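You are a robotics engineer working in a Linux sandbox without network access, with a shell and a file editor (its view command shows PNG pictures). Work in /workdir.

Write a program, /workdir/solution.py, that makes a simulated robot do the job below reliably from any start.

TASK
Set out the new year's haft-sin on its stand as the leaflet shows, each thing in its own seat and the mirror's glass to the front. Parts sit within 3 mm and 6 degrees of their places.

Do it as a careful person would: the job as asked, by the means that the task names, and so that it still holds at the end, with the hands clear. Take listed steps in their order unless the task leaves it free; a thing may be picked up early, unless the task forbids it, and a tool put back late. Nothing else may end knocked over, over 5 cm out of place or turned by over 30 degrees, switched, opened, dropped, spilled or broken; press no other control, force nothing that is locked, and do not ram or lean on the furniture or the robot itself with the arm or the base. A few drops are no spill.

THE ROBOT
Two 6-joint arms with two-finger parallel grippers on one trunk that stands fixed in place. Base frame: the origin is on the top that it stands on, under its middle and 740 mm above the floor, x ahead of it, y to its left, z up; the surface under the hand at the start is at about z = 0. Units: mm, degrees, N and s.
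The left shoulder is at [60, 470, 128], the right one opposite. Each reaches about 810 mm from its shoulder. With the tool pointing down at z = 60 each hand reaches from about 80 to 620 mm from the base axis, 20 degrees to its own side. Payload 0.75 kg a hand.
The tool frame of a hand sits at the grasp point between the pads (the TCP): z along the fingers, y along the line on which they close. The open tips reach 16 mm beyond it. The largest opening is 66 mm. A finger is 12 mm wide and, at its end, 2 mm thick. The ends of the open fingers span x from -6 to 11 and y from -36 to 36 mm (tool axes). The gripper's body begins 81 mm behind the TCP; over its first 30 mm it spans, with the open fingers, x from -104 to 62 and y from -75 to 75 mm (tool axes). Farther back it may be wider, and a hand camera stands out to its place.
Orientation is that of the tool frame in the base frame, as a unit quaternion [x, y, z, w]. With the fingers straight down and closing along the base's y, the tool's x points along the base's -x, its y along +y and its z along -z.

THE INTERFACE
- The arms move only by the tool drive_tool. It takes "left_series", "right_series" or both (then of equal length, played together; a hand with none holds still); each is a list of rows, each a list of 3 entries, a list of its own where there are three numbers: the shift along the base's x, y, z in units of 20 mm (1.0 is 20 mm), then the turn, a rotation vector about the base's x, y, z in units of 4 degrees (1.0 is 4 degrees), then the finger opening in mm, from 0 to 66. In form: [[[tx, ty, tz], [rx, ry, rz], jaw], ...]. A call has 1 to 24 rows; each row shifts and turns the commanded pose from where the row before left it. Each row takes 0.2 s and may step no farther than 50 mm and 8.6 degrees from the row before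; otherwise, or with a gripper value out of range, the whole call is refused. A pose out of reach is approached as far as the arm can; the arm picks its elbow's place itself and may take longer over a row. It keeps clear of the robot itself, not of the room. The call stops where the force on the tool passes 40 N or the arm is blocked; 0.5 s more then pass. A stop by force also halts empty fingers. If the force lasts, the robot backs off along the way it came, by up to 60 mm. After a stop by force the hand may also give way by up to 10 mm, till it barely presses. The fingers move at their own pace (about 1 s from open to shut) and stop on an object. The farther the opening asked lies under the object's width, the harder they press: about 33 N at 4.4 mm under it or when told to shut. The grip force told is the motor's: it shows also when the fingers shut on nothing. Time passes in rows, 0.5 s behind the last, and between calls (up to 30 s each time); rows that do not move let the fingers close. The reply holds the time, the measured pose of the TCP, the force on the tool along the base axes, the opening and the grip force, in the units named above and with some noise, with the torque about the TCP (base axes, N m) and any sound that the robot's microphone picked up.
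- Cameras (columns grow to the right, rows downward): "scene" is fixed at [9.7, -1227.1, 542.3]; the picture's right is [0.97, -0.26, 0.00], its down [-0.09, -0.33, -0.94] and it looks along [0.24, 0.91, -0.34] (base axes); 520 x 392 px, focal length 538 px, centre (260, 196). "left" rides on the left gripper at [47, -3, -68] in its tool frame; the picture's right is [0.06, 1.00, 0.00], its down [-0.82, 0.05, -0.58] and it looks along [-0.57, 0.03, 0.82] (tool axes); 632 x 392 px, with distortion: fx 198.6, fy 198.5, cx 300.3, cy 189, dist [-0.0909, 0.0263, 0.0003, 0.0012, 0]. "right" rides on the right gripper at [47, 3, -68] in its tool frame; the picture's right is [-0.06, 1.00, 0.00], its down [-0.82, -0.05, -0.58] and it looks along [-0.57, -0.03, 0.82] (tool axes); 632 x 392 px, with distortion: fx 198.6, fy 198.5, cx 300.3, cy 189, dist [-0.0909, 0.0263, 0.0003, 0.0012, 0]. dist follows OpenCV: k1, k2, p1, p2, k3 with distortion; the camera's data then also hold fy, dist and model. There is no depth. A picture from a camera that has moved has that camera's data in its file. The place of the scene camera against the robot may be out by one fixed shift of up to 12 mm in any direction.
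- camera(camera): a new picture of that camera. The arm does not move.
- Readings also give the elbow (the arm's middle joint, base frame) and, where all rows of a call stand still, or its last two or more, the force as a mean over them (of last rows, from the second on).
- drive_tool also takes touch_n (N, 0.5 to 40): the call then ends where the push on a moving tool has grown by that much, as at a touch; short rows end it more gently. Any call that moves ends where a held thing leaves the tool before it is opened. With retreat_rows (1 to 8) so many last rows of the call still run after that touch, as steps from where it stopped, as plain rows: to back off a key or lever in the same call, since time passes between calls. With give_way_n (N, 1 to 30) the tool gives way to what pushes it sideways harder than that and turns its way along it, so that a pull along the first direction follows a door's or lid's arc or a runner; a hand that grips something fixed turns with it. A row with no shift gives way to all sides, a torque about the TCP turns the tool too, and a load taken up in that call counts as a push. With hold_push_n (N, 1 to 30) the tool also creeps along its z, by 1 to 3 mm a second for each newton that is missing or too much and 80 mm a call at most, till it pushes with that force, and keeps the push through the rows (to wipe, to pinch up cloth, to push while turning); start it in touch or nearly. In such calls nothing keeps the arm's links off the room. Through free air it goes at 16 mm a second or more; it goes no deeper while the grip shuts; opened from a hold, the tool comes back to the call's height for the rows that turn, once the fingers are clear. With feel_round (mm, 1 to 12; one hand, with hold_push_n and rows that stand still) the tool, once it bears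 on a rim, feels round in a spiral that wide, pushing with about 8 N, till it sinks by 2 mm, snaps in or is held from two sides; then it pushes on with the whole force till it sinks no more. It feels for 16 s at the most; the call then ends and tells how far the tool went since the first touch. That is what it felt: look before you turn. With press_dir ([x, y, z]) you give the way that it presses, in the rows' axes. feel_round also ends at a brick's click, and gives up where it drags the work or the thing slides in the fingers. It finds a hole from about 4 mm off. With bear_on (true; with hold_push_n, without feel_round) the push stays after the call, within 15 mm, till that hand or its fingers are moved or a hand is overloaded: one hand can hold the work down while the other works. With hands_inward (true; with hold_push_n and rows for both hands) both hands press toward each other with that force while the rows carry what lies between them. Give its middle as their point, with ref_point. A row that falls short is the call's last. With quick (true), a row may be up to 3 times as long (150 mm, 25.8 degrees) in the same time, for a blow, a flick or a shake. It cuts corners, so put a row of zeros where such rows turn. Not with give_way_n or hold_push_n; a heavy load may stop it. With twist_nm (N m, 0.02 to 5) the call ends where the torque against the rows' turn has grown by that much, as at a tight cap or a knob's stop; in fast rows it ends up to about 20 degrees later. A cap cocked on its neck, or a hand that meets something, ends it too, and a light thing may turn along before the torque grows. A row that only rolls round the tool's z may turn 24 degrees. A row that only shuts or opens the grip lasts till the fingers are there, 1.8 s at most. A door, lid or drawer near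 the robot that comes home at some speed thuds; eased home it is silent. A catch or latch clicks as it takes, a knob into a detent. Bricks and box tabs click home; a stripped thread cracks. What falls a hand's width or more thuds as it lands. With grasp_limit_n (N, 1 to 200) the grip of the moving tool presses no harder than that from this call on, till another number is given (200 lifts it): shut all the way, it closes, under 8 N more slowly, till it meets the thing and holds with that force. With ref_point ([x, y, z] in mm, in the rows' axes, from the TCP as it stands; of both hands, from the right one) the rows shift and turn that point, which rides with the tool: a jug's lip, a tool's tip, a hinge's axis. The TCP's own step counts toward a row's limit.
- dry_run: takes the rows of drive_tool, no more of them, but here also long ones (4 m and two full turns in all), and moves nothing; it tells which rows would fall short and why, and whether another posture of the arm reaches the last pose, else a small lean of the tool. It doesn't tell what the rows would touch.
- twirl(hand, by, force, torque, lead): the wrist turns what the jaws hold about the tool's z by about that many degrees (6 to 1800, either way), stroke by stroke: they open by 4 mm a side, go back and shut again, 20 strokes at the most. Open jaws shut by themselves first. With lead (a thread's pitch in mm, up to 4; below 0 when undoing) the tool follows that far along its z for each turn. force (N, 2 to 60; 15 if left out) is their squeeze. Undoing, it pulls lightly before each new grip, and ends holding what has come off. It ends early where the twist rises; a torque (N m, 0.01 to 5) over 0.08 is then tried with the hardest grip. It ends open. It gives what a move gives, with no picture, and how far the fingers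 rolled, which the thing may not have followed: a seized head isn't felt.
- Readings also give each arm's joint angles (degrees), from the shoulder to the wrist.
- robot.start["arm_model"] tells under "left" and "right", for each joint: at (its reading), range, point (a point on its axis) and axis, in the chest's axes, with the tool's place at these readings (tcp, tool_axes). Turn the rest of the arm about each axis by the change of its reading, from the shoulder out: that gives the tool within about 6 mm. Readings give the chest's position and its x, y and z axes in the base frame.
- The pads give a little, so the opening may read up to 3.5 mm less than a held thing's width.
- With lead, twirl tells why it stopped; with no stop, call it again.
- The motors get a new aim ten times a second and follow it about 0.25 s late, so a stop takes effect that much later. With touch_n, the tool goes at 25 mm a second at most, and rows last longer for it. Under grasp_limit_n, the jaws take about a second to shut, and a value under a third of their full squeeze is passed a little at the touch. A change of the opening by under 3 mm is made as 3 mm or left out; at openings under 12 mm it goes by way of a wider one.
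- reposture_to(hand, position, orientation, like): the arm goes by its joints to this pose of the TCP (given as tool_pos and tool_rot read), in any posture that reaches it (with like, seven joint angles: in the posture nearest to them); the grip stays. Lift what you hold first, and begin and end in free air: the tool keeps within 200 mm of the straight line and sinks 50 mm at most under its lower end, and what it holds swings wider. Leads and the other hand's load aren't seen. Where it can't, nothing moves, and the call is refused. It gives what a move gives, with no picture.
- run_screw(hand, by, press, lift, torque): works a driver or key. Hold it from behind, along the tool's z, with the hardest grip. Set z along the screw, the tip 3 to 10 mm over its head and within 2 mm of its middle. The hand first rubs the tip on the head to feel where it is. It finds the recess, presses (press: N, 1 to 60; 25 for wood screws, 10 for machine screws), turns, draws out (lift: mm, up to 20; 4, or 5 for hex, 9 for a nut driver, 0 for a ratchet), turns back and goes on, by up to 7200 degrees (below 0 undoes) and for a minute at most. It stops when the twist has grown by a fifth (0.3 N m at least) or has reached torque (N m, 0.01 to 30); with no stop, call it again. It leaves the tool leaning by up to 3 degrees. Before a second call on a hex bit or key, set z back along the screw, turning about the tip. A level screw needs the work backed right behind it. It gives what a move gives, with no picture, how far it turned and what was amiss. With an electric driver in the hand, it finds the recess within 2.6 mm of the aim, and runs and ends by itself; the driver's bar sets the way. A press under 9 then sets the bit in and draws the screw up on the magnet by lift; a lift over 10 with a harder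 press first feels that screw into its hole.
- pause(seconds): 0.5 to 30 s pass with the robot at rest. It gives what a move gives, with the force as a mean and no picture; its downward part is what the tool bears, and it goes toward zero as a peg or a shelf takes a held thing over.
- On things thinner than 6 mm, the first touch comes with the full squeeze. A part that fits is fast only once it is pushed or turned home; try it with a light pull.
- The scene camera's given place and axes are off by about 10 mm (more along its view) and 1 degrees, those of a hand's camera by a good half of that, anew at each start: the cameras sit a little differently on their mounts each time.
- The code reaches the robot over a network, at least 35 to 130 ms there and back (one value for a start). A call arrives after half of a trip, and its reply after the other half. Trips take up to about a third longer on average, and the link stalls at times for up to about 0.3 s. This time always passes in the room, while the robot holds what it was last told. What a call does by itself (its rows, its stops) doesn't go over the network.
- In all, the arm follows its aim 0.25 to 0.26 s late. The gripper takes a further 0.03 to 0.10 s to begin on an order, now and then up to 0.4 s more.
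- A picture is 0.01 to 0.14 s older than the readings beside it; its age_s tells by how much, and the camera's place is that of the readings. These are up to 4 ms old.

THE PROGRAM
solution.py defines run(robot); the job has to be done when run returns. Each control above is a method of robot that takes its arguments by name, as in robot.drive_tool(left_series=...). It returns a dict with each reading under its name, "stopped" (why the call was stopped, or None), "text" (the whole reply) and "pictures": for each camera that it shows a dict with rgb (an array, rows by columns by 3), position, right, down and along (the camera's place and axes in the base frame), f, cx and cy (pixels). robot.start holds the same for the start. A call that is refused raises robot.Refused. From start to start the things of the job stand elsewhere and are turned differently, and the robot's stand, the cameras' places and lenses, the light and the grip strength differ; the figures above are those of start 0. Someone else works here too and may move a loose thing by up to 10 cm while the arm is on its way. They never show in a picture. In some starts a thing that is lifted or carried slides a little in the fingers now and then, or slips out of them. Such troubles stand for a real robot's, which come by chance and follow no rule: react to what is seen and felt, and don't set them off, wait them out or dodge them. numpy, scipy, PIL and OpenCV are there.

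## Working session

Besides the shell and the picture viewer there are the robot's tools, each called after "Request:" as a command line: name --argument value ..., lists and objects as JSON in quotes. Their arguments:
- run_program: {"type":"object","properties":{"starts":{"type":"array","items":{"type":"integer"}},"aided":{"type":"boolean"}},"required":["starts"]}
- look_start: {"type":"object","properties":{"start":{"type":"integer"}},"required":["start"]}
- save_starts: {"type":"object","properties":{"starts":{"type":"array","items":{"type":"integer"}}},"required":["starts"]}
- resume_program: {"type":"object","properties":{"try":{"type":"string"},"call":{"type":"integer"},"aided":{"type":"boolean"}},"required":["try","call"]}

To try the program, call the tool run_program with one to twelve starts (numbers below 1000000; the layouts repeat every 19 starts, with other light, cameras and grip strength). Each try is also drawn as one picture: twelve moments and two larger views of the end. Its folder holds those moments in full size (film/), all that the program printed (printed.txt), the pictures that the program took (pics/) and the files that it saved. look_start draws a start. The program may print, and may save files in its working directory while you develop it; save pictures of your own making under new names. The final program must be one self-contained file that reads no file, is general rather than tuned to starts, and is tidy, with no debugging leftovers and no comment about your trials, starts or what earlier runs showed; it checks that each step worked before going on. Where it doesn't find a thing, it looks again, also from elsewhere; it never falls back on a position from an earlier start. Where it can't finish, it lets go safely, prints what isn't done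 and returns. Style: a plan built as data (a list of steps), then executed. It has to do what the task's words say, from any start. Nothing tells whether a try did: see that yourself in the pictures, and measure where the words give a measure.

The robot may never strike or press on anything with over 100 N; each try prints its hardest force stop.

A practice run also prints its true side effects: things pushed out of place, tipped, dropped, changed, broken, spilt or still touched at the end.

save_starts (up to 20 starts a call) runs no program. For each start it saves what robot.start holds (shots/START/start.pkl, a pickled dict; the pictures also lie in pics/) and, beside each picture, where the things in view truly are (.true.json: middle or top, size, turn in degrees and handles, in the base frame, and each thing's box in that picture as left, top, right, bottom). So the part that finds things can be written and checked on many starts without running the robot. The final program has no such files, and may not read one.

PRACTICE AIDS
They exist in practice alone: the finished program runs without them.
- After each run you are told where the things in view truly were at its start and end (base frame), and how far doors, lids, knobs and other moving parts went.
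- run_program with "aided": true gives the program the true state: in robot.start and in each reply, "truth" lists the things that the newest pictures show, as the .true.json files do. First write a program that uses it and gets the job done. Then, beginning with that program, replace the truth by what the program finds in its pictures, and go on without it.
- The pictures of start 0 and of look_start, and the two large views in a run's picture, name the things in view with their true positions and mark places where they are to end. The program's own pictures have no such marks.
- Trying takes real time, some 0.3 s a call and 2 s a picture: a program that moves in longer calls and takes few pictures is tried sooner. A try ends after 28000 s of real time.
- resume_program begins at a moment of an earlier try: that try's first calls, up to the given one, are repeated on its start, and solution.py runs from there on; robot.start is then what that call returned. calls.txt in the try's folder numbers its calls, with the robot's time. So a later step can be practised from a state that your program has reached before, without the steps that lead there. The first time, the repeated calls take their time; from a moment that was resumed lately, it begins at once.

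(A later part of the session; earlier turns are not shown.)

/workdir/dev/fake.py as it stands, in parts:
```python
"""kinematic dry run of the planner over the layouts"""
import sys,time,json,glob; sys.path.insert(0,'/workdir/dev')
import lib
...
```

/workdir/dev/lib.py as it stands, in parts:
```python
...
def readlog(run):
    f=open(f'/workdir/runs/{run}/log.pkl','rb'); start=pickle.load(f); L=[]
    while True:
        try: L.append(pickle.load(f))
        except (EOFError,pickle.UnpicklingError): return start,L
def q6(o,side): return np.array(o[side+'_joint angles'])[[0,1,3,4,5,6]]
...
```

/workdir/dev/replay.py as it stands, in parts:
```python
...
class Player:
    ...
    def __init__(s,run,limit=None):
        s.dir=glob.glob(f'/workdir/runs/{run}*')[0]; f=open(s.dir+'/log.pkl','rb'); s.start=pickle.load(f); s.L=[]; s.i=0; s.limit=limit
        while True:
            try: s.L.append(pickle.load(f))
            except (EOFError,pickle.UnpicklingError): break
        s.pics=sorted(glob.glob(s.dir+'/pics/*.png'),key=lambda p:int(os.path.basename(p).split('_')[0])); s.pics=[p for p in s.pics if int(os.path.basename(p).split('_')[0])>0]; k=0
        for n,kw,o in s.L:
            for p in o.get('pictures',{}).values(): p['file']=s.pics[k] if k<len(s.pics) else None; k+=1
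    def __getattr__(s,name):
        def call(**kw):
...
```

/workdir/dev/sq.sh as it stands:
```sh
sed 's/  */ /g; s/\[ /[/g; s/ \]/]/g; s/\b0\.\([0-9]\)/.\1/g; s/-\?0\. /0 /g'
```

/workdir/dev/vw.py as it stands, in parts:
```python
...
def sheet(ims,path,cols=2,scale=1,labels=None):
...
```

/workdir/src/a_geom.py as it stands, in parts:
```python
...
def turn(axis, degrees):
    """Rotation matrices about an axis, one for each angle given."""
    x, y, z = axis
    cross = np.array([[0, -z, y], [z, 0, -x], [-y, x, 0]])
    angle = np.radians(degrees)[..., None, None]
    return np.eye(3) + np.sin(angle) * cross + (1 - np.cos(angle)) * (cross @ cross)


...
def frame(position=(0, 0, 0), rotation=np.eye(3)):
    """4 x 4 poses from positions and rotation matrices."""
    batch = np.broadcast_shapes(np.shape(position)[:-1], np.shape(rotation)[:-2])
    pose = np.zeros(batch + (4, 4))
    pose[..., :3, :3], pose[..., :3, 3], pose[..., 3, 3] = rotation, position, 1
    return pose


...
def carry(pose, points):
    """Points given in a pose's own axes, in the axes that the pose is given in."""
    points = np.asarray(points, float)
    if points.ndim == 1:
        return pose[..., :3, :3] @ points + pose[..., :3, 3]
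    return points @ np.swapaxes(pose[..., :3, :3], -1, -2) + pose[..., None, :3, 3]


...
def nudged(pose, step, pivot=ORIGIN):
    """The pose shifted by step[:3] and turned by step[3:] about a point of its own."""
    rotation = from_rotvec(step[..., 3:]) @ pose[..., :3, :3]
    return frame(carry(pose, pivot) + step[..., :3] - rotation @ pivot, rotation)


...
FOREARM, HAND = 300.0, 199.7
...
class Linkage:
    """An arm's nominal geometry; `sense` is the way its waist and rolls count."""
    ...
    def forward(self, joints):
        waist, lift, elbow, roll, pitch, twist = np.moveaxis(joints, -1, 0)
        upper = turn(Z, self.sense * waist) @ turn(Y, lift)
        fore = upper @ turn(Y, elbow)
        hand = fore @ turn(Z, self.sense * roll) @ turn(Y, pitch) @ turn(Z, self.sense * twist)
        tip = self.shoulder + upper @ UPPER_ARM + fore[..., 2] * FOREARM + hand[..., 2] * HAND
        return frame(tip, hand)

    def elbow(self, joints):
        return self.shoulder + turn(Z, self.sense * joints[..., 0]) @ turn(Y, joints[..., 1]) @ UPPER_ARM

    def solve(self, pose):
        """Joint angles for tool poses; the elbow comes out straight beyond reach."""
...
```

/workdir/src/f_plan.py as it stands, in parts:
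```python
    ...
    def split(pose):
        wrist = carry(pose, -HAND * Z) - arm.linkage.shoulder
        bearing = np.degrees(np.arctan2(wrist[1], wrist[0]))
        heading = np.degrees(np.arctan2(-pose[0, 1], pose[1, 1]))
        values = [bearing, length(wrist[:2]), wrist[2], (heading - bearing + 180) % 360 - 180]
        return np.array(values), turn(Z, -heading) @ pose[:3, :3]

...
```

View /workdir/runs/013_start1/film.png

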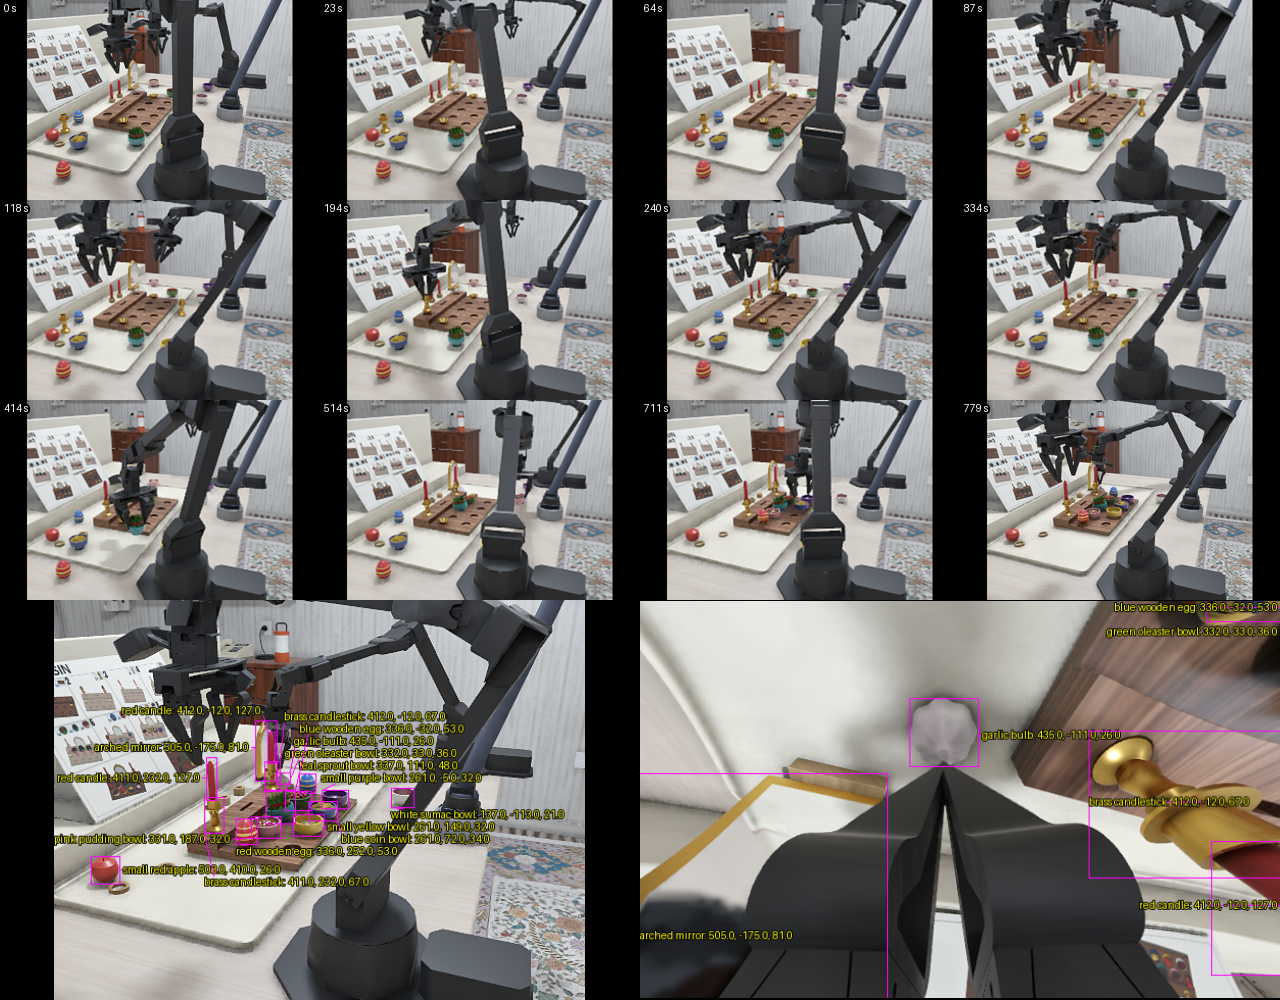

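```bash
cd /workdir; sed -n '/STEP/,$p' runs/013_start1/dbg.txt | grep -v -E " line | route " | sh dev/sq.sh | cut -c1-170 | head -150
```

```text
77/127 STEP left candlestick
77/127 choose candlestick left .10 direct .10 inf lean 5.00 None
79/156 stance [.02] [14.44 24.44 85.34 1.52 68.18 -16.97]
81/161 watch candlestick .86 82 .78 [-.46 .63 1.27 -.34 -.02 -0.] [514.89 346.05 7.16] T 510,348,6 t0
82/162 glide [-.09 -.78 .82 -.09 -.37 -.11]
83/162 watch candlestick .78 80 .70 [.18 -.24 -.31 -.08 .33 0.] [514.73 345.74 6.86] T 510,348,6 t0
84/164 glide [1.24 -1.32 2. -.13 -.42 -.1]
85/166 glide [-.52 .41 -.35 -.13 -.03 .13]
86/167 shut 19.70 26.80
88/169 load .65 64 [-.8 .38 .74 -.45 .42 .09] [3.96 .38 13.53] T 509,348,41 t1
88/169 stance [0.] [33.81 14.95 93.51 -.56 69.73 2.75]
90/174 load .60 56 [-.05 .01 .02 -.26 -.33 -.11] [3.91 .39 13.55] T 411,232,73 t1
90/174 drift .82 514 [.35 .14 .23 -.02 .04 .05]
90/174 aim [4.06 -3.04] up 30.69
95/179 load .69 65 [-.09 -.07 .01 .71 -.89 -.12] [3.81 .32 13.56] T 412,231,51 t1
95/179 drift .84 505 [.16 .45 .36 0 .11 .03]
95/179 aim [-.25 1.3] up 9.34
103/187 load .58 56 [.01 .04 .25 -.33 1.97 .02] [3.82 .36 13.81] T 412,232,50 t1
103/187 drift .82 481 [-.07 .59 .26 .02 .16 .03]
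103/187 aim [1.11 -.81] up 7.99
110/194 load .62 60 [-.02 .03 .12 -.4 .08 .1] [3.8 .4 13.93] T 412,232,49 t1
110/194 drift .87 514 [-.01 .3 .52 0 .15 .02]
110/194 aim [.22 -.47] up 7.08
111/197 down [-.58 -.07 -.87]
112/197 load .67 64 [.54 .02 -2.04 .77 -2.39 -.03] [4.34 .42 11.89] T 411,231,36 t1
112/197 drift .83 466 [.18 .48 .63 .03 .18 .02]
112/197 seen [.12 -2.3 .83]
115/200 drift .82 502 [.11 .38 .22 -.02 .1 .06]
115/200 check .87 79 [-.39 -.03 -1.34 -.34 -1.73 -0.] T 411,232,33 t0
115/200 STEP right candlestick
115/200 choose candlestick right 1.81 direct 3.07 1.81 lean 20.00 None
116/205 stance [0.] [77.06 27.31 83.7 .96 48.78 -4.47]
119/212 watch candlestick .69 77 .56 [-.45 -.49 1.1 .25 -.07 0.] [182.91 54.35 1.28] T 180,55,0 t0
120/214 glide [.61 .4 .04 .2 -.12 -.17]
121/214 watch candlestick .70 82 .54 [.04 -.13 .07 -.07 .2 -0.] [182.74 54.16 1.35] T 180,55,0 t0
122/216 glide [.58 .77 1.38 .36 -.12 -.07]
123/217 shut 20.20 27.20
125/220 load .72 79 [-.92 .04 2.67 -.34 1.06 .16] [1.62 .04 12.52] T 180,53,31 t1
125/220 stance [.44] [53.2 32.33 68.09 -1.84 59.06 3.25]
128/226 load .59 62 [-2.55 -.1 3.36 .39 -1.32 -.11] [-.93 -.06 15.88] T 414,-12,75 t1
128/226 drift .86 644 [-.11 -.02 .08 .01 .11 .03]
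128/226 aim [-3.17 -.45] up 30.19
141/240 load .52 56 [2.42 .22 -3. .92 -2.86 -.26] [1.49 .16 12.88] T 409,-16,51 t0
141/240 drift .81 619 [-.28 -.09 .19 .04 .09 .04]
141/240 aim [.34 2.03] up 7.97
145/244 load .56 62 [.76 .24 -2.45 .33 -.02 -.21] [2.25 .39 10.43] T 411,-13,50 t3
145/244 drift .83 629 [-.47 -.24 .46 .04 .09 .03]
145/244 aim [.23 1.06] up 10.05
152/251 load .60 65 [.08 0 -.14 .14 .42 -.13] [2.33 .4 10.29] T 411,-12,47 t3
152/251 drift .81 610 [-.35 -.35 .34 .02 .1 .03]
152/251 aim [.12 .29] up 7.82
153/253 down [1.64 .54 3.06]
154/253 load .57 63 [-.06 .03 -.1 -.11 .58 -.01] [2.27 .43 10.19] T 412,-12,37 t5
154/253 drift .79 574 [-.22 -.1 .29 .07 .11 .07]
154/253 seen [1.39 .64 3.33]
157/258 drift .85 617 [-.3 -.13 .04 .02 .05 .02]
157/258 check .86 83 [.92 1.76 -2.39 2.64 -1.12 -0.] T 412,-12,33 t0
157/258 STEP left candle
157/258 choose candle left 3.71 direct 3.71 inf lean 30.00 None
159/265 stance [.88] [44.3 39.62 62.92 -3.05 50.36 4.93]
162/271 watch candle .83 62 .74 [1.52 -.79 .05 .46 -.41 -0.] [514.78 32.39 6.2] T 510,35,6 t0
163/273 glide [-1.44 -2.06 1.54 -.42 -.22 -.12]
164/274 glide [-.52 -.72 2.62 -.24 -.19 -.14]
165/276 glide [.4 -.62 4.72 -.27 -.21 -.05]
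166/276 watch candle .79 68 .72 [-.38 .47 .18 -.01 .26 -0.] [514.1 32.85 6.38] T 510,35,6 t0
167/278 glide [-.72 1.2 -4.94 .16 .29 .27]
168/279 glide [.9 -.41 1.91 -.02 .15 .27]
169/281 glide [-1.01 1.45 -2.87 .44 .21 -.15]
170/283 shut 11.30 16.10
172/285 load .96 78 [.06 .33 -1.26 -.36 -.49 .29] [6.68 .33 12.4] T 509,34,38 t0
172/285 stance [.02] [34.98 -3.78 111.92 -3.89 43.45 6.39]
174/290 load .98 79 [.5 -.12 -.44 .03 -.73 .07] [7.18 .21 11.97] T 405,232,137 t2
174/290 drift .97 399 [.37 -.19 -.33 -.03 -.06 .03]
174/290 base .83 57 [.02 .32 .01 -.03 -.02 -0.]
174/290 aim [3.48 -.03] up 36.91
181/297 load .90 73 [-.05 0 .13 .18 .42 -.09] [7.13 .21 12.1] T 408,232,108 t2
181/297 drift .96 424 [.3 -.02 .22 -.04 .03 .01]
181/297 base .70 47 [-.15 -.01 -.12 -.03 -.01 0.]
181/297 aim [.13 .22] up 7.97
182/299 down [-.35 -.23 -1.81]
183/299 load .75 55 [-.06 .1 -1.77 .2 -6.26 -.02] [7.07 .31 10.33] T 410,231,84 t1
183/299 drift .96 494 [.49 .5 .46 .02 .08 .04]
183/299 seen [4.85 -4.52 -.25]
186/303 drift .96 411 [.44 -.03 .05 -.03 0 0.]
186/303 check .87 59 [4.56 -1.48 -1.62 -.89 -1.3 0.] T 411,232,84 t0
186/303 STEP right candle
186/303 choose candle right 3.92 direct 7.00 3.92 lean 30.00 None
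187/308 stance [1.11] [41.28 39.18 63.42 11.92 49.22 -25.25]
190/315 watch candle .81 61 .73 [-.39 -.37 .64 -.3 .17 0.] [512.67 -37.02 6.64] T 510,-35,6 t0
191/317 glide [-1.16 .93 3.33 .41 -.41 .06]
192/318 glide [-.14 1.63 6.04 .5 -.48 -.03]
193/320 glide [-.04 .67 .52 .16 -.04 -.04]
194/320 watch candle .85 69 .72 [.15 .15 -.16 .08 -.06 -0.] [512.9 -36.77 6.48] T 510,-35,6 t0
195/322 glide [-.78 .87 -5.56 -.2 .44 .28]
196/323 glide [-.74 .92 -1.24 .07 .28 .12]
197/326 shut 11.60 16.50
199/328 load .93 71 [.82 .18 -1.29 -.46 -.35 .3] [5.58 .18 11.08] T 510,-35,38 t1
199/328 stance [0.] [53.07 22.68 76.45 -2.07 48.55 2.77]
201/332 load .99 75 [.64 .02 -.74 .12 -.82 -.02] [6.22 .21 10.34] T 410,-14,130 t3
201/332 drift .94 515 [-.31 .02 .27 -.05 .13 .01]
201/332 base .86 67 [-.08 .16 -.05 .03 .02 0.]
201/332 aim [1.76 .34] up 31.43
214/347 load .95 73 [.21 -.01 -.08 .14 .18 -.07] [6.43 .2 10.26] T 412,-14,108 t2
214/347 drift .95 572 [-.36 -.08 .15 -.03 .15 .05]
214/347 base .79 59 [-.01 .08 -.05 .01 -.01 -0.]
214/347 aim [.54 1.42] up 9.42
219/352 load .96 74 [.04 .01 -.07 .07 -.09 -.03] [6.48 .2 10.18] T 412,-13,109 t2
219/352 drift .94 565 [-.25 .15 .14 -.03 .13 .02]
219/352 base .75 55 [-.03 .13 -.06 .03 .01 0.]
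219/352 aim [.08 .47] up 10.09
220/354 down [.22 -.32 -.75]
221/354 load .70 47 [-.46 .02 -.49 -.12 -6.25 .07] [6.01 .22 9.7] T 413,-12,84 t0
221/354 drift .92 616 [-.39 -.1 .26 .02 .16 .07]
221/354 seen [1.02 8.34 0.]
224/359 drift .91 495 [-.1 -.41 -.02 -.05 .15 .01]
224/359 check .89 62 [2.65 3.5 .18 .58 -1.53 0.] T 412,-12,84 t0
224/359 STEP mirror
224/359 choose mirror right 17.17 direct inf 17.17 lean 50.00 None
224/359 stance [2.1] [17.26 24.28 83.34 52.82 65.65 -93.63]
226/363 watch mirror .96 87 .00 [.79 -.9 .6 .24 .18 -.19] [507.1 -177.62 7.43] T 505,-175,6 t0
226/363 FAILED ob.perform(step)
 ~~~~~~~~~~~^^^^^^
 self.pick(arm, thing, grip)
 ~~~~~~~~~^^^^^^^^^^^^^^^^^^
 raise Trouble(f"the {kind.name} isn't where it was")
<run_path>.Trouble: the mirror isn't where it was

226/363 STEP oleaster bowl
226/363 choose oleaster bowl right 1.50 direct 4.18 1.50 lean 15.00 None
226/363 stance [.15] [57.23 10.47 115.14 .74 39.17 -4.42]
229/370 watch oleaster bowl .99 282 .81 [-.54 .9 1.9 -.47 -1.52 0.] [282.29 -127.53 6.64] T 280,-127,6 t0
230/372 glide [-.16 .16 .01 .11 -.03 -.05]
231/372 watch oleaster bowl 1.00 303 .77 [-.34 -.36 -.19 -.08 0 0.] [281.95 -127.92 6.45] T 280,-127,6 t0
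232/374 glide [-.72 -.33 -1.44 -.1 .11 .08]
233/376 shut 54.80 17.60
235/378 load .86 237 [-.04 .14 -.53 -.13 -.25 -.33] [4.78 .14 12.19] T 279,-127,43 t0
235/378 stance [.7] [63.1 38.54 65.67 -4.35 60.97 14.64]
237/383 load .96 267 [.04 -.01 -.01 -.1 .05 -.13] [4.82 .13 12.18] T 332,35,51 t1
237/383 drift .95 748 [-.46 .02 .39 .11 .02 .08]
237/383 aim [2. 3.63] up 27.90
241/387 load .99 274 [.06 0 -.07 -.05 .04 -.07] [4.88 .13 12.11] T 332,35,30 t1
241/387 drift .94 783 [-.26 -.21 .36 .09 0 .08]
241/387 aim [.55 .14] up 6.94
242/389 down [-1.25 -1.17 -2.82]
243/389 load .99 273 [.04 .02 -.1 .05 .01 -.08] [4.91 .15 12.01] T 331,33,15 t1
243/389 drift .94 808 [-.48 -.07 .5 .1 -.02 .09]
243/389 seen [-.95 -.86 -2.87]
246/394 drift .96 833 [-.3 -.11 .44 .09 .04 .06]
246/394 check .99 290 [-.1 -.91 -3.2 .01 -.3 -0.] T 332,33,15 t0
246/394 STEP sprout bowl
```

```bash
cd /workdir; sed -n '/STEP sprout/,$p' runs/013_start1/dbg.txt | grep -v -E " line | route |drift|glide|stance|^ " | sh dev/sq.sh | cut -c1-150 | grep -v -E "load .9" | head -120
```

```text
246/394 STEP sprout bowl
246/394 choose sprout bowl left .00 direct .00 inf lean .00 None
250/406 watch sprout bowl .99 107 .74 [-1.77 -2.05 -2.19 -1.4 -2.5 0.] [249.73 338.53 6.26] T 243,340,6 t0
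252/408 watch sprout bowl 1.00 113 .76 [.22 .22 .66 -.35 -1.68 -0.] [250.74 338.58 6.97] T 243,340,6 t0
254/412 shut 56.20 15.50
256/414 load .76 132 [.18 .33 -.74 0 -.41 -.31] [2.58 .33 9.81] T 244,339,45 t1
259/422 aim [.99 -1.95] up 25.08
272/436 load 1.00 154 [.22 -.01 .43 -.13 2.07 -.49] [2.54 .29 7.93] T 331,109,23 t9
272/436 aim [1.15 -.88] up 6.94
276/440 load .83 140 [.02 -.04 .52 .73 .81 -.4] [2.56 .24 8.46] T 331,109,23 t7
276/440 aim [.56 .57] up 6.04
277/442 down [.19 -.9 5.73]
278/442 seen [.68 -2.51 7.06]
281/446 check .89 99 [5.44 .45 .76 -.74 1.53 -0.] T 337,111,9 t13
281/446 STEP pudding bowl
281/446 choose pudding bowl right 7.38 direct inf inf lean .00 [136. 2. 0.]
285/459 watch pudding bowl .98 283 .80 [0 .06 .07 .47 -.05 -0.] [423.57 -249.81 6.93] T 422,-248,6 t0
287/461 watch pudding bowl .98 309 .78 [-.05 -.12 -.32 .19 -.06 -0.] [423.55 -249.84 6.61] T 422,-248,6 t0
289/465 shut 55.10 15.90
294/475 aim [-.31 7.11] up 30.52
301/482 aim [0 .45] up 8.13
302/485 down [-.53 1.03 .7]
303/485 load .63 182 [-.72 .05 3.73 -.04 1.25 -.07] [2.06 .24 14.93] T 133,3,0 t1
303/485 seen [-.61 1.45 -3.17]
305/489 choose pudding bowl left .25 direct .25 inf lean 5.00 None
310/504 watch pudding bowl .96 302 .82 [-.37 1.52 .51 .46 .26 -0.] [135.51 3.74 .51] T 133,4,0 t0
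312/505 watch pudding bowl .96 323 .82 [.08 .19 .29 .02 .03 -0.] [135.57 3.94 .8] T 133,4,0 t0
316/512 shut 55.90 16.30
321/522 load .89 294 [-.01 .1 -.07 .02 -.61 .46] [2.12 .25 9.67] T 330,185,56 t1
321/522 aim [5.16 -4.28] up 32.89
324/524 load .89 293 [.07 -.05 -.09 -.13 .19 .39] [2.19 .2 9.58] T 332,185,31 t1
324/524 aim [-.02 -.61] up 8.56
325/527 down [.27 1.17 -2.56]
326/527 load .89 295 [0 0 .02 -.1 -.17 .3] [2.18 .2 9.6] T 331,187,15 t1
326/527 seen [-1.04 .78 -2.84]
329/531 check .99 302 [-1.03 .34 -3.14 -1.1 .19 -0.] T 331,187,15 t0
329/531 STEP blue egg
329/531 choose blue egg left 2.87 direct 2.87 inf lean 15.00 None
332/540 watch blue egg .64 109 .92 [-.32 .54 1.82 .57 -2.94 0.] [518.07 267.26 8.37] T 513,268,6 t0
334/542 watch blue egg .83 154 .91 [.32 -.1 .33 -1.11 -2.9 0.] [519.5 266.73 8.77] T 513,268,6 t0
336/547 shut 34.80 15.90
338/549 load .74 137 [.27 -.45 -.4 .67 -1.11 -.02] [3.05 -.45 9.95] T 513,269,42 t0
341/559 load .74 138 [.24 .14 -.09 -.52 .61 .2] [3.29 -.31 9.87] T 338,-31,63 t6
341/559 aim [-.08 -5.97] up 29.85
346/564 load .76 140 [-.06 -.05 .43 .11 .38 -.04] [3.23 -.36 10.3] T 337,-34,44 t4
346/564 aim [-.11 .07] up 9.65
347/566 down [.39 -.36 4.57]
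348/566 load .61 111 [-.58 -.09 -.79 .43 -2.8 -.13] [2.65 -.45 9.51] T 336,-34,28 t5
348/566 seen [-.03 -2.13 5.94]
351/570 check .75 125 [.54 -.22 2.43 -1.34 -1.76 -0.] T 336,-32,28 t1
351/570 STEP red egg
351/570 choose red egg left .97 direct .97 inf lean .00 None
354/582 watch red egg .76 104 .94 [-.21 .11 .25 1.54 -1.87 -0.] [357.33 547.44 1.42] T 351,548,0 t0
358/586 watch red egg .83 126 .94 [.02 .06 .55 .95 -.79 -0.] [357.65 547.86 1.99] T 351,548,0 t0
360/591 shut 35.40 15.90
365/602 load .81 147 [-.24 .05 .96 -.38 .45 -.05] [2.56 -.32 10.42] T 337,253,61 t5
365/602 aim [3.12 -5.17] up 26.53
373/610 load .86 156 [.02 .05 -.1 -.12 -.1 .04] [2.58 -.27 10.32] T 337,250,42 t3
373/610 aim [-.73 .42] up 7.32
379/617 load .87 159 [0 .04 .03 -.08 .01 .06] [2.58 -.24 10.35] T 336,251,42 t3
379/617 aim [-.44 .16] up 7.20
380/619 down [1.03 .43 2.72]
381/619 load .78 141 [.01 -.07 -.36 .26 -.08 .03] [2.6 -.3 9.99] T 336,252,27 t6
381/619 seen [.09 -.25 2.8]
384/623 check .70 96 [.28 -.56 1.95 .44 1.31 -0.] T 336,252,27 t6
384/623 STEP purple bowl
384/623 choose purple bowl right .22 direct inf .22 lean 5.00 None
387/632 watch purple bowl 1.00 288 .71 [.23 -.09 -.13 .02 -.44 0.] [144.65 -293.94 .51] T 143,-294,0 t0
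389/634 watch purple bowl .99 316 .73 [-.06 -.24 .55 -.22 -.1 0.] [144.65 -294.28 1.06] T 143,-294,0 t0
391/638 shut 55.90 16.10
395/646 aim [5.5 3.04] up 23.30
408/660 aim [.71 -.2] up 7.22
409/662 down [-.97 -.82 -2.1]
410/662 seen [-.73 -.82 -2.81]
413/667 check .98 285 [-.5 -.62 -3.25 .04 -.43 -0.] T 261,-5,15 t0
413/667 STEP coin bowl
413/667 choose coin bowl left .62 direct .62 inf lean 10.00 None
417/678 watch coin bowl .98 324 .85 [-3.9 .88 7.92 -.95 1.09 0.] [404.1 419.24 6.6] T 399,420,6 t0
419/679 watch coin bowl .96 314 .84 [0 -.08 .14 .05 -.04 0.] [404.12 419.18 6.74] T 399,420,6 t0
423/686 shut 54.80 15.80
429/700 aim [2.29 -6.68] up 29.13
433/704 aim [.58 -.07] up 7.78
434/706 down [-.54 1.39 -2.61]
435/706 seen [-1.17 .37 -2.19]
438/711 check .98 309 [-1. .09 -2.78 -.01 -.15 -0.] T 261,72,15 t0
438/711 STEP yellow bowl
438/711 choose yellow bowl left .18 direct .18 inf lean .00 None
440/715 watch yellow bowl .88 266 .66 [.07 -.01 -.39 -1.62 -.86 0.] [138.94 339.28 .12] T 134,339,0 t0
442/717 watch yellow bowl .96 330 .73 [-.07 -.02 .16 -.08 .33 -0.] [138.71 339.23 .28] T 134,339,0 t0
444/721 shut 55.90 16.70
448/727 load .86 287 [.17 .06 -.4 -.05 .08 .64] [3.63 .27 10.3] T 261,148,48 t1
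448/727 aim [2.87 -5.73] up 25.26
457/737 aim [-.11 .21] up 7.25
458/739 down [.27 1.71 -1.48]
459/739 seen [-.89 .76 -1.77]
462/743 check .90 272 [-.47 .21 -3.26 -1.3 -.19 0.] T 261,149,15 t0
462/743 STEP sumac bowl
462/743 choose sumac bowl left 1.94 direct 1.94 13.78 lean 15.00 None
464/748 watch sumac bowl .59 177 .74 [.29 -.65 -5.77 1.44 1.42 0.] [139.06 -112.91 -4.46] T 137,-113,0 t0
468/752 watch sumac bowl .63 188 .00 [2.08 -6.69 -4.87 -1.9 -.67 -0.] [141.46 -120.51 -9.35] T 137,-113,0 t0
468/752 FAILED erform(step)
<run_path>.Trouble: the sumac bowl isn't where it was

468/752 STEP garlic
468/752 choose garlic right 1.34 direct inf 1.34 lean 5.00 None
473/768 watch garlic .57 37 .89 [-2.08 .88 .43 -.1 -.01 0.] [437.74 -113.49 5.91] T 435,-112,6 t0
477/772 watch garlic .56 38 .91 [-.94 -.33 2.1 .03 -.19 -0.] [436.91 -113.8 8.02] T 435,-112,6 t0
480/778 shut 13.50 12.50
481/779 FAILED ^^^^^^^^^^^^^^^^^^^^^^^^^^^^^^^^^^
<run_path>.Trouble: the right arm was stopped: stopped in row 3 (right hand): the held thing left the tool; the commanded pose is now the measured one

481/779 end cpu 43.59
```

```bash
cd /workdir; sed -n '/STEP left/,/STEP oleaster/p' runs/013_start8/dbg.txt | grep -v -E " line | route |drift|glide|^ " | sh dev/sq.sh | cut -c1-150 | head -90;  grep -E -A6 "FAILED" runs/013_start8/dbg.txt | grep -E "Trouble:|Error"
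```

```text
78/125 STEP left candlestick
78/125 choose candlestick left 5.00 direct 5.00 10.61 lean 30.00 None
80/154 stance [1.62] [45.16 42.14 59.05 3.83 46.74 -2.51]
83/160 watch candlestick .73 95 .51 [.06 -.06 -.49 .09 .84 -0.] [512.49 13.81 4.95] T 512,7,6 t0
85/162 watch candlestick .72 99 .50 [-.22 .07 .3 -.09 -.13 0.] [512.4 13.78 5.25] T 512,7,6 t0
88/167 shut 20.30 22.60
90/169 load .68 86 [.33 -.12 -1.23 -.22 -.7 .12] [3.61 -.12 9.95] T 512,8,33 t1
90/169 stance [.57] [38.31 12.3 102.84 22.9 38.8 -41.43]
92/174 load .69 87 [.05 -.13 .02 -.28 -.01 .21] [3.66 -.25 9.97] T 410,132,75 t1
92/174 aim [5.5 -4.31] up 34.61
101/183 load .64 81 [0 -.04 .04 -.09 .19 .07] [3.66 -.3 10.01] T 413,131,49 t1
101/183 aim [-.58 -.26] up 9.29
102/185 down [.23 .4 -2.3]
103/185 load .52 64 [-.24 0 .44 -.11 -2.27 .07] [3.42 -.3 10.45] T 413,131,33 t1
103/185 seen [1.85 -2.98 -2.56]
106/189 check .61 76 [.17 -2.26 -3.67 -.99 .94 0.] T 413,132,33 t0
106/189 STEP right candlestick
106/189 choose candlestick left 7.26 direct 9.05 inf lean .00 [158. 2. 0.]
106/189 stance [0.] [1.17 10.71 107.07 .17 59.97 -4.79]
108/195 watch candlestick .91 75 .81 [-.72 .42 -.04 -.21 -.33 0.] [437.64 468.46 -.16] T 443,463,0 t0
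110/196 watch candlestick .82 75 .78 [-.33 .05 .54 -.16 -.57 -0.] [437.89 468.35 .39] T 443,463,0 t0
112/200 shut 20.30 22.20
114/202 load .69 60 [-.47 -.13 1.04 .26 .24 .06] [2.87 -.13 10.39] T 445,463,37 t0
114/202 stance [0.] [79.5 28.98 78.57 -.8 70.76 3.71]
118/215 load .70 59 [-.62 -.1 .76 .43 -.83 -.01] [2.25 -.24 11.14] T 157,1,26 t2
118/215 aim [2.38 -6.57] up 26.79
121/217 load .68 57 [-.11 0 .26 -.07 .13 -.11] [2.14 -.24 11.4] T 158,-1,7 t2
121/217 aim [.4 .42] up 7.74
122/219 down [-.28 .44 .68]
123/219 load .66 57 [0 -.05 .03 -.1 -.15 -.09] [2.14 -.29 11.43] T 158,1,0 t2
123/219 seen [.74 -.11 .19]
125/223 choose candlestick right .26 direct 8.91 .26 lean 5.00 None
127/230 stance [0.] [77.77 26.18 83.27 -1.71 68.27 -1.64]
130/237 watch candlestick .87 84 .81 [1.69 1.06 1.17 .55 -.76 0.] [160.47 3.62 1.17] T 159,2,0 t0
133/240 watch candlestick .78 83 .80 [-.24 -.42 .7 .18 .13 -0.] [160.1 3.39 1.87] T 159,2,0 t0
135/244 shut 20.00 23.00
137/246 load .58 57 [-.98 .05 2.36 -.2 .39 -.06] [1.69 .05 12.44] T 159,1,34 t0
137/246 stance [.18] [45.45 29.54 70.37 -2.11 78.42 5.97]
139/252 load .58 56 [-.31 .11 .31 -.53 -1.15 .06] [1.38 .16 12.75] T 412,-111,72 t0
139/252 aim [2.28 .35] up 30.21
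146/259 load .66 66 [.56 -.25 -1.74 -.97 -.55 .05] [1.93 -.09 11.01] T 412,-112,52 t0
146/259 aim [1.21 -.44] up 12.02
151/264 load .55 54 [-.28 -.01 1.48 .45 1.87 -.19] [1.66 -.1 12.48] T 413,-112,49 t1
151/264 aim [.54 1.38] up 7.41
156/268 load .48 47 [-.22 .1 .33 -.06 -.73 -.04] [1.44 .01 12.82] T 413,-112,49 t1
156/268 aim [-.91 -.98] up 7.40
158/272 down [-.77 -.65 3.16]
159/272 load .68 67 [.39 -.12 -1.21 -.04 -.61 .01] [1.82 -.12 11.61] T 411,-113,40 t2
159/272 seen [-.62 -.6 4.22]
162/275 check .45 43 [-.99 -.62 .45 .31 .27 -0.] T 426,-81,30 t79
162/275 STEP left candle
162/275 choose candle left 9.34 direct 9.34 14.15 lean 40.00 None
163/280 stance [3.33] [50.22 48.62 49.55 .57 39.58 4.05]
166/288 watch candle .81 75 .67 [.3 .16 -.3 -.55 -.07 0.] [512.6 -58.86 5.24] T 510,-65,6 t0
170/292 watch candle .85 77 .65 [-.26 .3 -.02 .31 .27 -0.] [512.03 -58.2 5.21] T 510,-65,6 t0
173/298 shut 11.30 15.60
175/300 load 1.00 94 [.44 -.29 -1.21 -.03 -.39 .1] [8.04 -.29 10.04] T 511,-65,39 t1
175/300 stance [1.04] [51.97 5.5 104.31 -31.71 37.09 56.96]
177/305 load 1.00 94 [.4 .04 -.25 .05 -.42 -.01] [8.44 -.24 9.79] T 414,130,135 t2
177/305 base .30 10 [-.05 .21 -.02 0 .01 0.]
177/305 aim [1.65 .14] up 38.80
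187/316 load .97 91 [-.24 -.01 .06 -.01 .39 .04] [8.21 -.26 9.86] T 416,130,105 t2
187/316 base .26 14 [-.67 .79 -.15 .02 -.01 0.]
187/316 aim [-.6 1.22] up 8.51
190/318 load .94 88 [-.02 -.02 .01 -.02 .01 .06] [8.18 -.27 9.87] T 414,132,103 t2
190/318 base .61 34 [.07 1.03 -.09 .01 -.03 0.]
190/318 aim [.59 .59] up 5.79
196/324 load .96 90 [.08 0 .02 .01 -.1 .03] [8.26 -.27 9.89] T 415,132,105 t2
196/324 base .71 37 [-.51 1.27 -.14 -.01 -.05 -0.]
196/324 aim [-.25 .11] up 7.83
197/326 down [.69 1.19 1.2]
198/326 load .71 59 [.06 0 -.81 -.08 -6.4 .09] [8.33 -.27 9.08] T 416,132,84 t3
198/326 seen [7.23 2.24 1.41]
201/330 check .98 55 [-2.06 2.49 .46 1.5 -.06 -0.] T 413,132,84 t0
201/330 STEP right candle
201/330 choose candle right 1.36 direct inf 1.36 lean 20.00 None
202/335 stance [.1] [36.17 32.92 71.78 -.43 58.06 -3.4]
205/342 watch candle .83 50 .78 [-2.57 .7 1.17 1. .22 -0.] [514.75 -126.86 5.38] T 510,-135,6 t0
207/344 watch candle .92 59 .78 [-.16 0 .51 1.09 -.92 -0.] [515.65 -125.61 5.95] T 510,-135,6 t0
209/348 shut 11.30 17.20
211/350 load .98 62 [-.17 .01 -1.37 .41 2.08 -.15] [.25 .01 7.4] T 510,-135,42 t0
211/350 stance [0.] [44.28 17.19 81.41 1.01 65.4 -5.79]
213/355 load .97 60 [.54 .02 -.61 -.08 -.42 -.01] [.8 .03 6.78] T 413,-112,133 t1
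213/355 base .34 26 [.24 .2 0 .04 -.03 -0.]
213/355 aim [-.5 .05] up 31.72
217/358 load .98 62 [.1 .02 -.02 -.01 -.02 0.] [.9 .04 6.76] T 412,-113,111 t1
217/358 base .46 32 [.41 .35 .01 .04 -.05 0.]
217/358 aim [.17 -.13] up 8.81
218/360 down [-.84 -1. -2.19]
219/360 load .89 56 [.42 .07 -.41 .04 -.62 -0.] [1.32 .11 6.35] T 412,-113,85 t2
<run_path>.Trouble: the right arm was stopped: stopped in row 6 (right hand): the held thing left the tool; the commanded pose is now the measured one
```

```bash
cd /workdir; cat dev/vw.py | head -30; cat > dev/pv.py <<'EOF'
"""pv.py RUN call[,call..] [x0 y0 x1 y1 scale cols]: raw pictures by call number"""
import sys; sys.path.insert(0,'/workdir/dev')
from lib import *
P=Player(sys.argv[1]); calls=[int(c) for c in sys.argv[2].split(',')]
x0,y0,x1,y1,sc,cols=[float(a) for a in sys.argv[3:9]] or (150,20,450,260,1.6,3)
ims=[]
for c in calls:
    k=c-1
    while not P.L[k][2]['pictures']: k+=1
    p=list(P.L[k][2]['pictures'].values())[0]; im=cv2.imread(p['file'])[int(y0):int(y1),int(x0):int(x1),::-1]
    im=cv2.resize(im,None,fx=sc,fy=sc,interpolation=cv2.INTER_CUBIC); cv2.putText(im,str(k+1),(4,16),0,.6,(0,255,255),2); ims.append(im)
sheet(ims,int(cols))
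EOF
python dev/pv.py 013_start8 139,146,156,159,162,186
```

```text
import cv2,numpy as np,pickle
def sheet(ims,path,cols=2,scale=1,labels=None):
    out=[]
    for i,im in enumerate(ims):
        im=np.ascontiguousarray(im)
        if im.ndim==2: im=np.dstack([im]*3)
        im=np.clip(im,0,255).astype(np.uint8)
        if scale!=1: im=cv2.resize(im,None,fx=scale,fy=scale,interpolation=cv2.INTER_CUBIC if scale>1 else cv2.INTER_AREA)
        im=im.copy()
        if labels: cv2.putText(im,str(labels[i]),(3,14),0,0.45,(255,0,255),1)
        out.append(im)
    H=max(i.shape[0] for i in out); W=max(i.shape[1] for i in out)
    out=[np.pad(i,((0,H-i.shape[0]),(0,W-i.shape[1]),(0,0))) for i in out]
    while len(out)%cols: out.append(out[0]*0)
    cv2.imwrite(path,np.vstack([np.hstack(out[i:i+cols]) for i in range(0,len(out),cols)])[:,:,::-1])
def load(run): return pickle.load(open(f'/workdir/runs/{run}/log.pkl','rb'))Traceback (most recent call last):
  File "/workdir/dev/pv.py", line 12, in <module>
    sheet(ims,int(cols))
    ~~~~~^^^^^^^^^^^^^^^
  File "/workdir/dev/vw.py", line 15, in sheet
    cv2.imwrite(path,np.vstack([np.hstack(out[i:i+cols]) for i in range(0,len(out),cols)])[:,:,::-1])
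    ~~~~~~~~~~~^^^^^^^^^^^^^^^^^^^^^^^^^^^^^^^^^^^^^^^^^^^^^^^^^^^^^^^^^^^^^^^^^^^^^^^^^^^^^^^^^^^^^^
cv2.error: OpenCV(4.12.0) :-1: error: (-5:Bad argument) in function 'imwrite'
> Overload resolution failed:
>  - Expected 'filename' to be a str or path-like object
>  - Expected 'filename' to be a str or path-like object
```

View /workdir/v/a.png

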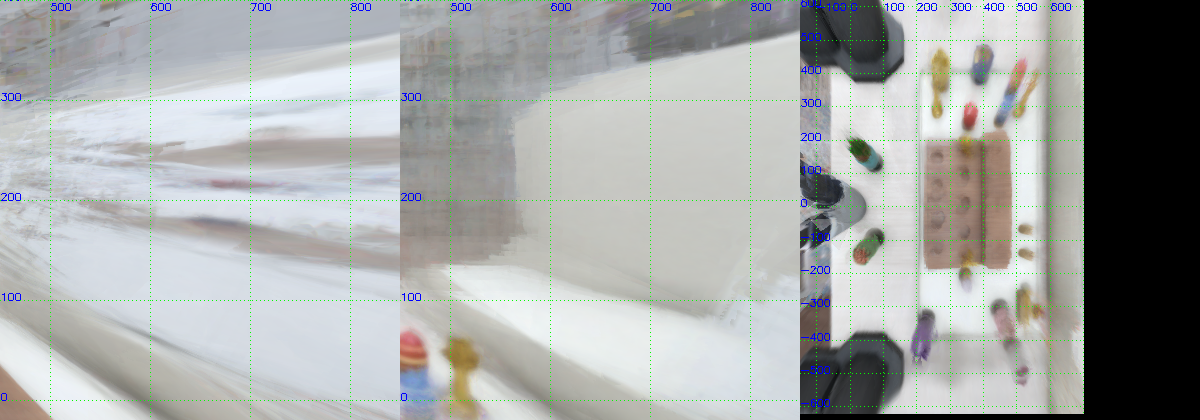

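```bash
cd /workdir; sed -i "s#sheet(ims,int(cols))#sheet(ims,'/workdir/v/a.png',int(cols))#" dev/pv.py; python dev/pv.py 013_start8 139,146,156,159,162,186 200 50 400 230 2.1 3
```

```text
(no output)
```

View /workdir/v/a.png

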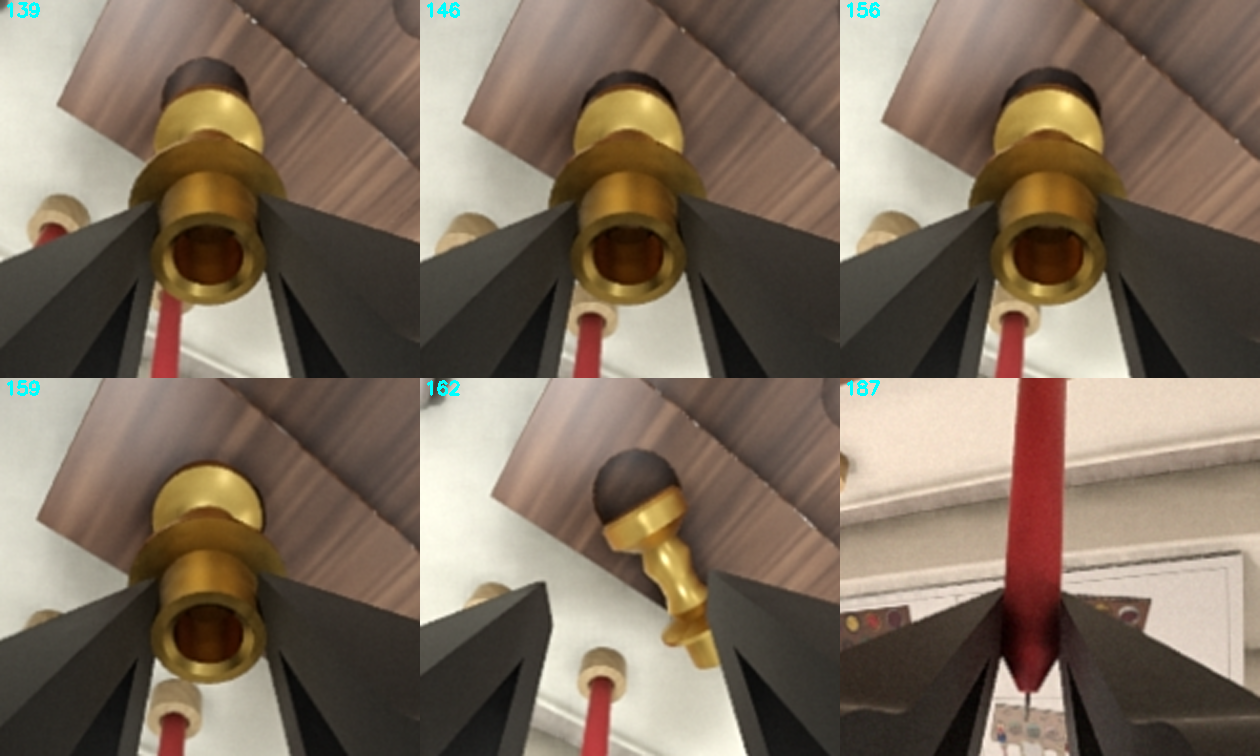

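```bash
cd /workdir; cat dev/cmdq.py | head -40; cat > dev/jfit.py <<'EOF'
import sys; sys.path.insert(0,'/workdir/dev')
from lib import *
def moves(run):
    start,L=readlog(run); out={'left':[],'right':[]}
    for side in out:
        m=start['arm_model'][side]; K=Linkage(np.add(start['chest position'],m['point'][1]),np.sign(m['axis'][0][2]))
        cmd=None; prev=None
        for i,(n,kw,o) in enumerate(L):
            if side+'_joint angles' not in o: continue
            q=q6(o,side)
            if n=='reposture_to' and kw['hand']==side: cmd=frame(kw['position'],Rotation.from_quat(kw['orientation']).as_matrix()); prevc=K.solve(cmd)
            if n=='drive_tool' and side+'_series' in kw and cmd is not None:
                rows=kw[side+'_series']; C=[prevc]
                for r in rows: cmd=nudged(cmd,np.r_[np.array(r[0])*20,np.array(r[1])*4]); C.append(K.solve(cmd))
                if o['stopped']: cmd=K.forward(q); prevc=K.solve(cmd); prev=q; continue
                C=np.array(C); still=not np.any(rows[-1][0])
                if still: out[side].append(dict(i=i+1,q=q,q0=prev,C=C,K=K,jaw=rows[-1][2]))
                prevc=C[-1]
            if n!='camera': prev=q
    return out
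def torques(K,q):
    T=K.forward(q); w=carry(T,-HAND*Z); e=K.elbow(q); h=carry(T,-120*Z)
    d=turn(Z,K.sense*q[0])[:,0]; r=lambda p:(p-K.shoulder)@d
    return r(e)/300,(r(w)-r(e))/300,(r(h)-r(w))/300
if __name__=='__main__':
  for run in sys.argv[1:]:
    M=moves(run)
    for side in M:
        for j in range(6):
            A=[];b=[]
            for m in M[side]:
                dq=m['q'][j]-m['q0'][j]; dc=np.diff(m['C'][:,j]); dc=dc[abs(dc)>1e-3]
                if abs(dq)<.3 or not len(dc) or np.sign(dc[-1])!=np.sign(dq) or abs(dc[-4:].sum())<.3: continue
                s=np.sign(dq); t=torques(m['K'],m['q']); tau=[0,t[0]+.75*t[1]+.5*t[2]-1,t[1]+.7*t[2]-1,0,t[2],0][j]
                A.append([1,tau,s,s*tau]); b.append(m['C'][-1,j]-m['q'][j])
            A=np.array(A);b=np.array(b); x=least_squares(lambda x:np.r_[A@x-b,x*.01],np.zeros(4),loss='soft_l1',f_scale=.1).x; r=A@x-b
            print(run,side[0],j,len(b),x,'res50/90 %.2f %.2f'%tuple(np.percentile(abs(r),[50,90])),'tau',A[:,1].min().round(1),A[:,1].max().round(1))
EOF
python dev/jfit.py 013_start1 013_start8 | sh dev/sq.sh
```

```text
from lib import *
def series(run,side):
    start,L=readlog(run); s=-1 if side=='left' else 1; K=Linkage((60,-s*470,128),s); T=None; out=[]
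    class A: pass
    a=A(); a.side=side; a.linkage=K
    for n,kw,o in L:
        if n=='reposture_to' and kw['hand']==side: T=frame(kw['position'],Rotation.from_quat(kw['orientation']).as_matrix())
        elif n=='drive_tool' and side+'_series' in kw and T is not None:
            for r in kw[side+'_series']: T=nudged(T,np.r_[np.array(r[0])*20,np.array(r[1])*4])
        elif n!='pause' or T is None: continue
        Arm.read(a,o); out.append((o['t'],len(kw.get(side+'_series',[])),K.solve(T),a.joints.copy()))
    return out
if __name__=='__main__':
    S=series('010_start2','left')
    for (t0,_,c0,q0),(t,n,c,q) in list(zip(S,S[1:]))[0:45]: print('%.1f'%(t-t0),n,'dc',(c-c0)[:5].round(2),'dq',(q-q0)[:5].round(2),'e',(c-q)[:5].round(2))
013_start1 l 0 34 [-.11 0 .34 0.] res50/90 .12 .32 tau .0 .0
013_start1 l 1 88 [-.85 -1.02 .58 .53] res50/90 .10 .28 tau -1.0 .6
013_start1 l 2 90 [-.39 -.93 .38 -.38] res50/90 .20 .51 tau -.2 .1
013_start1 l 3 26 [.03 0 .07 0.] res50/90 .13 .29 tau .0 .0
013_start1 l 4 73 [-.34 -2.2 .12 .17] res50/90 .15 .47 tau -.1 .1
013_start1 l 5 37 [-.14 0 .29 0.] res50/90 .15 .46 tau .0 .0
013_start1 r 0 27 [.05 0 .27 0.] res50/90 .08 .24 tau .0 .0
013_start1 r 1 60 [-1.09 -.82 .5 .63] res50/90 .15 .31 tau -.6 .6
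013_start1 r 2 58 [-.2 -.56 .44 -.23] res50/90 .20 .42 tau -.2 .1
013_start1 r 3 25 [.01 0 .14 0.] res50/90 .13 .34 tau .0 .0
013_start1 r 4 55 [-.19 -2.25 .2 -1.47] res50/90 .17 .40 tau -.1 .2
013_start1 r 5 31 [.16 0 .3 0.] res50/90 .15 .36 tau .0 .0
013_start8 l 0 40 [.01 0 .3 0.] res50/90 .10 .33 tau .0 .0
013_start8 l 1 85 [-.71 -.94 .58 .42] res50/90 .14 .29 tau -.8 .7
013_start8 l 2 73 [-.83 .12 .5 .49] res50/90 .16 .49 tau -.2 .1
013_start8 l 3 32 [.02 0 .18 0.] res50/90 .18 .39 tau .0 .0
013_start8 l 4 72 [.16 -2.27 -.03 1.43] res50/90 .16 .41 tau -.1 .2
013_start8 l 5 42 [.07 0 .3 0.] res50/90 .19 .40 tau .0 .0
013_start8 r 0 33 [-.02 0 .33 0.] res50/90 .10 .27 tau .0 .0
013_start8 r 1 69 [-.8 -.97 .56 .43] res50/90 .13 .33 tau -.6 .6
013_start8 r 2 63 [-.66 -.01 .42 -.28] res50/90 .17 .48 tau -.2 .1
013_start8 r 3 29 [-.02 0 .22 0.] res50/90 .16 .33 tau .0 .0
013_start8 r 4 63 [.05 -2.01 .04 -.59] res50/90 .10 .37 tau -.1 .1
013_start8 r 5 41 [-.1 0 .25 0.] res50/90 .13 .56 tau .0 .0
```

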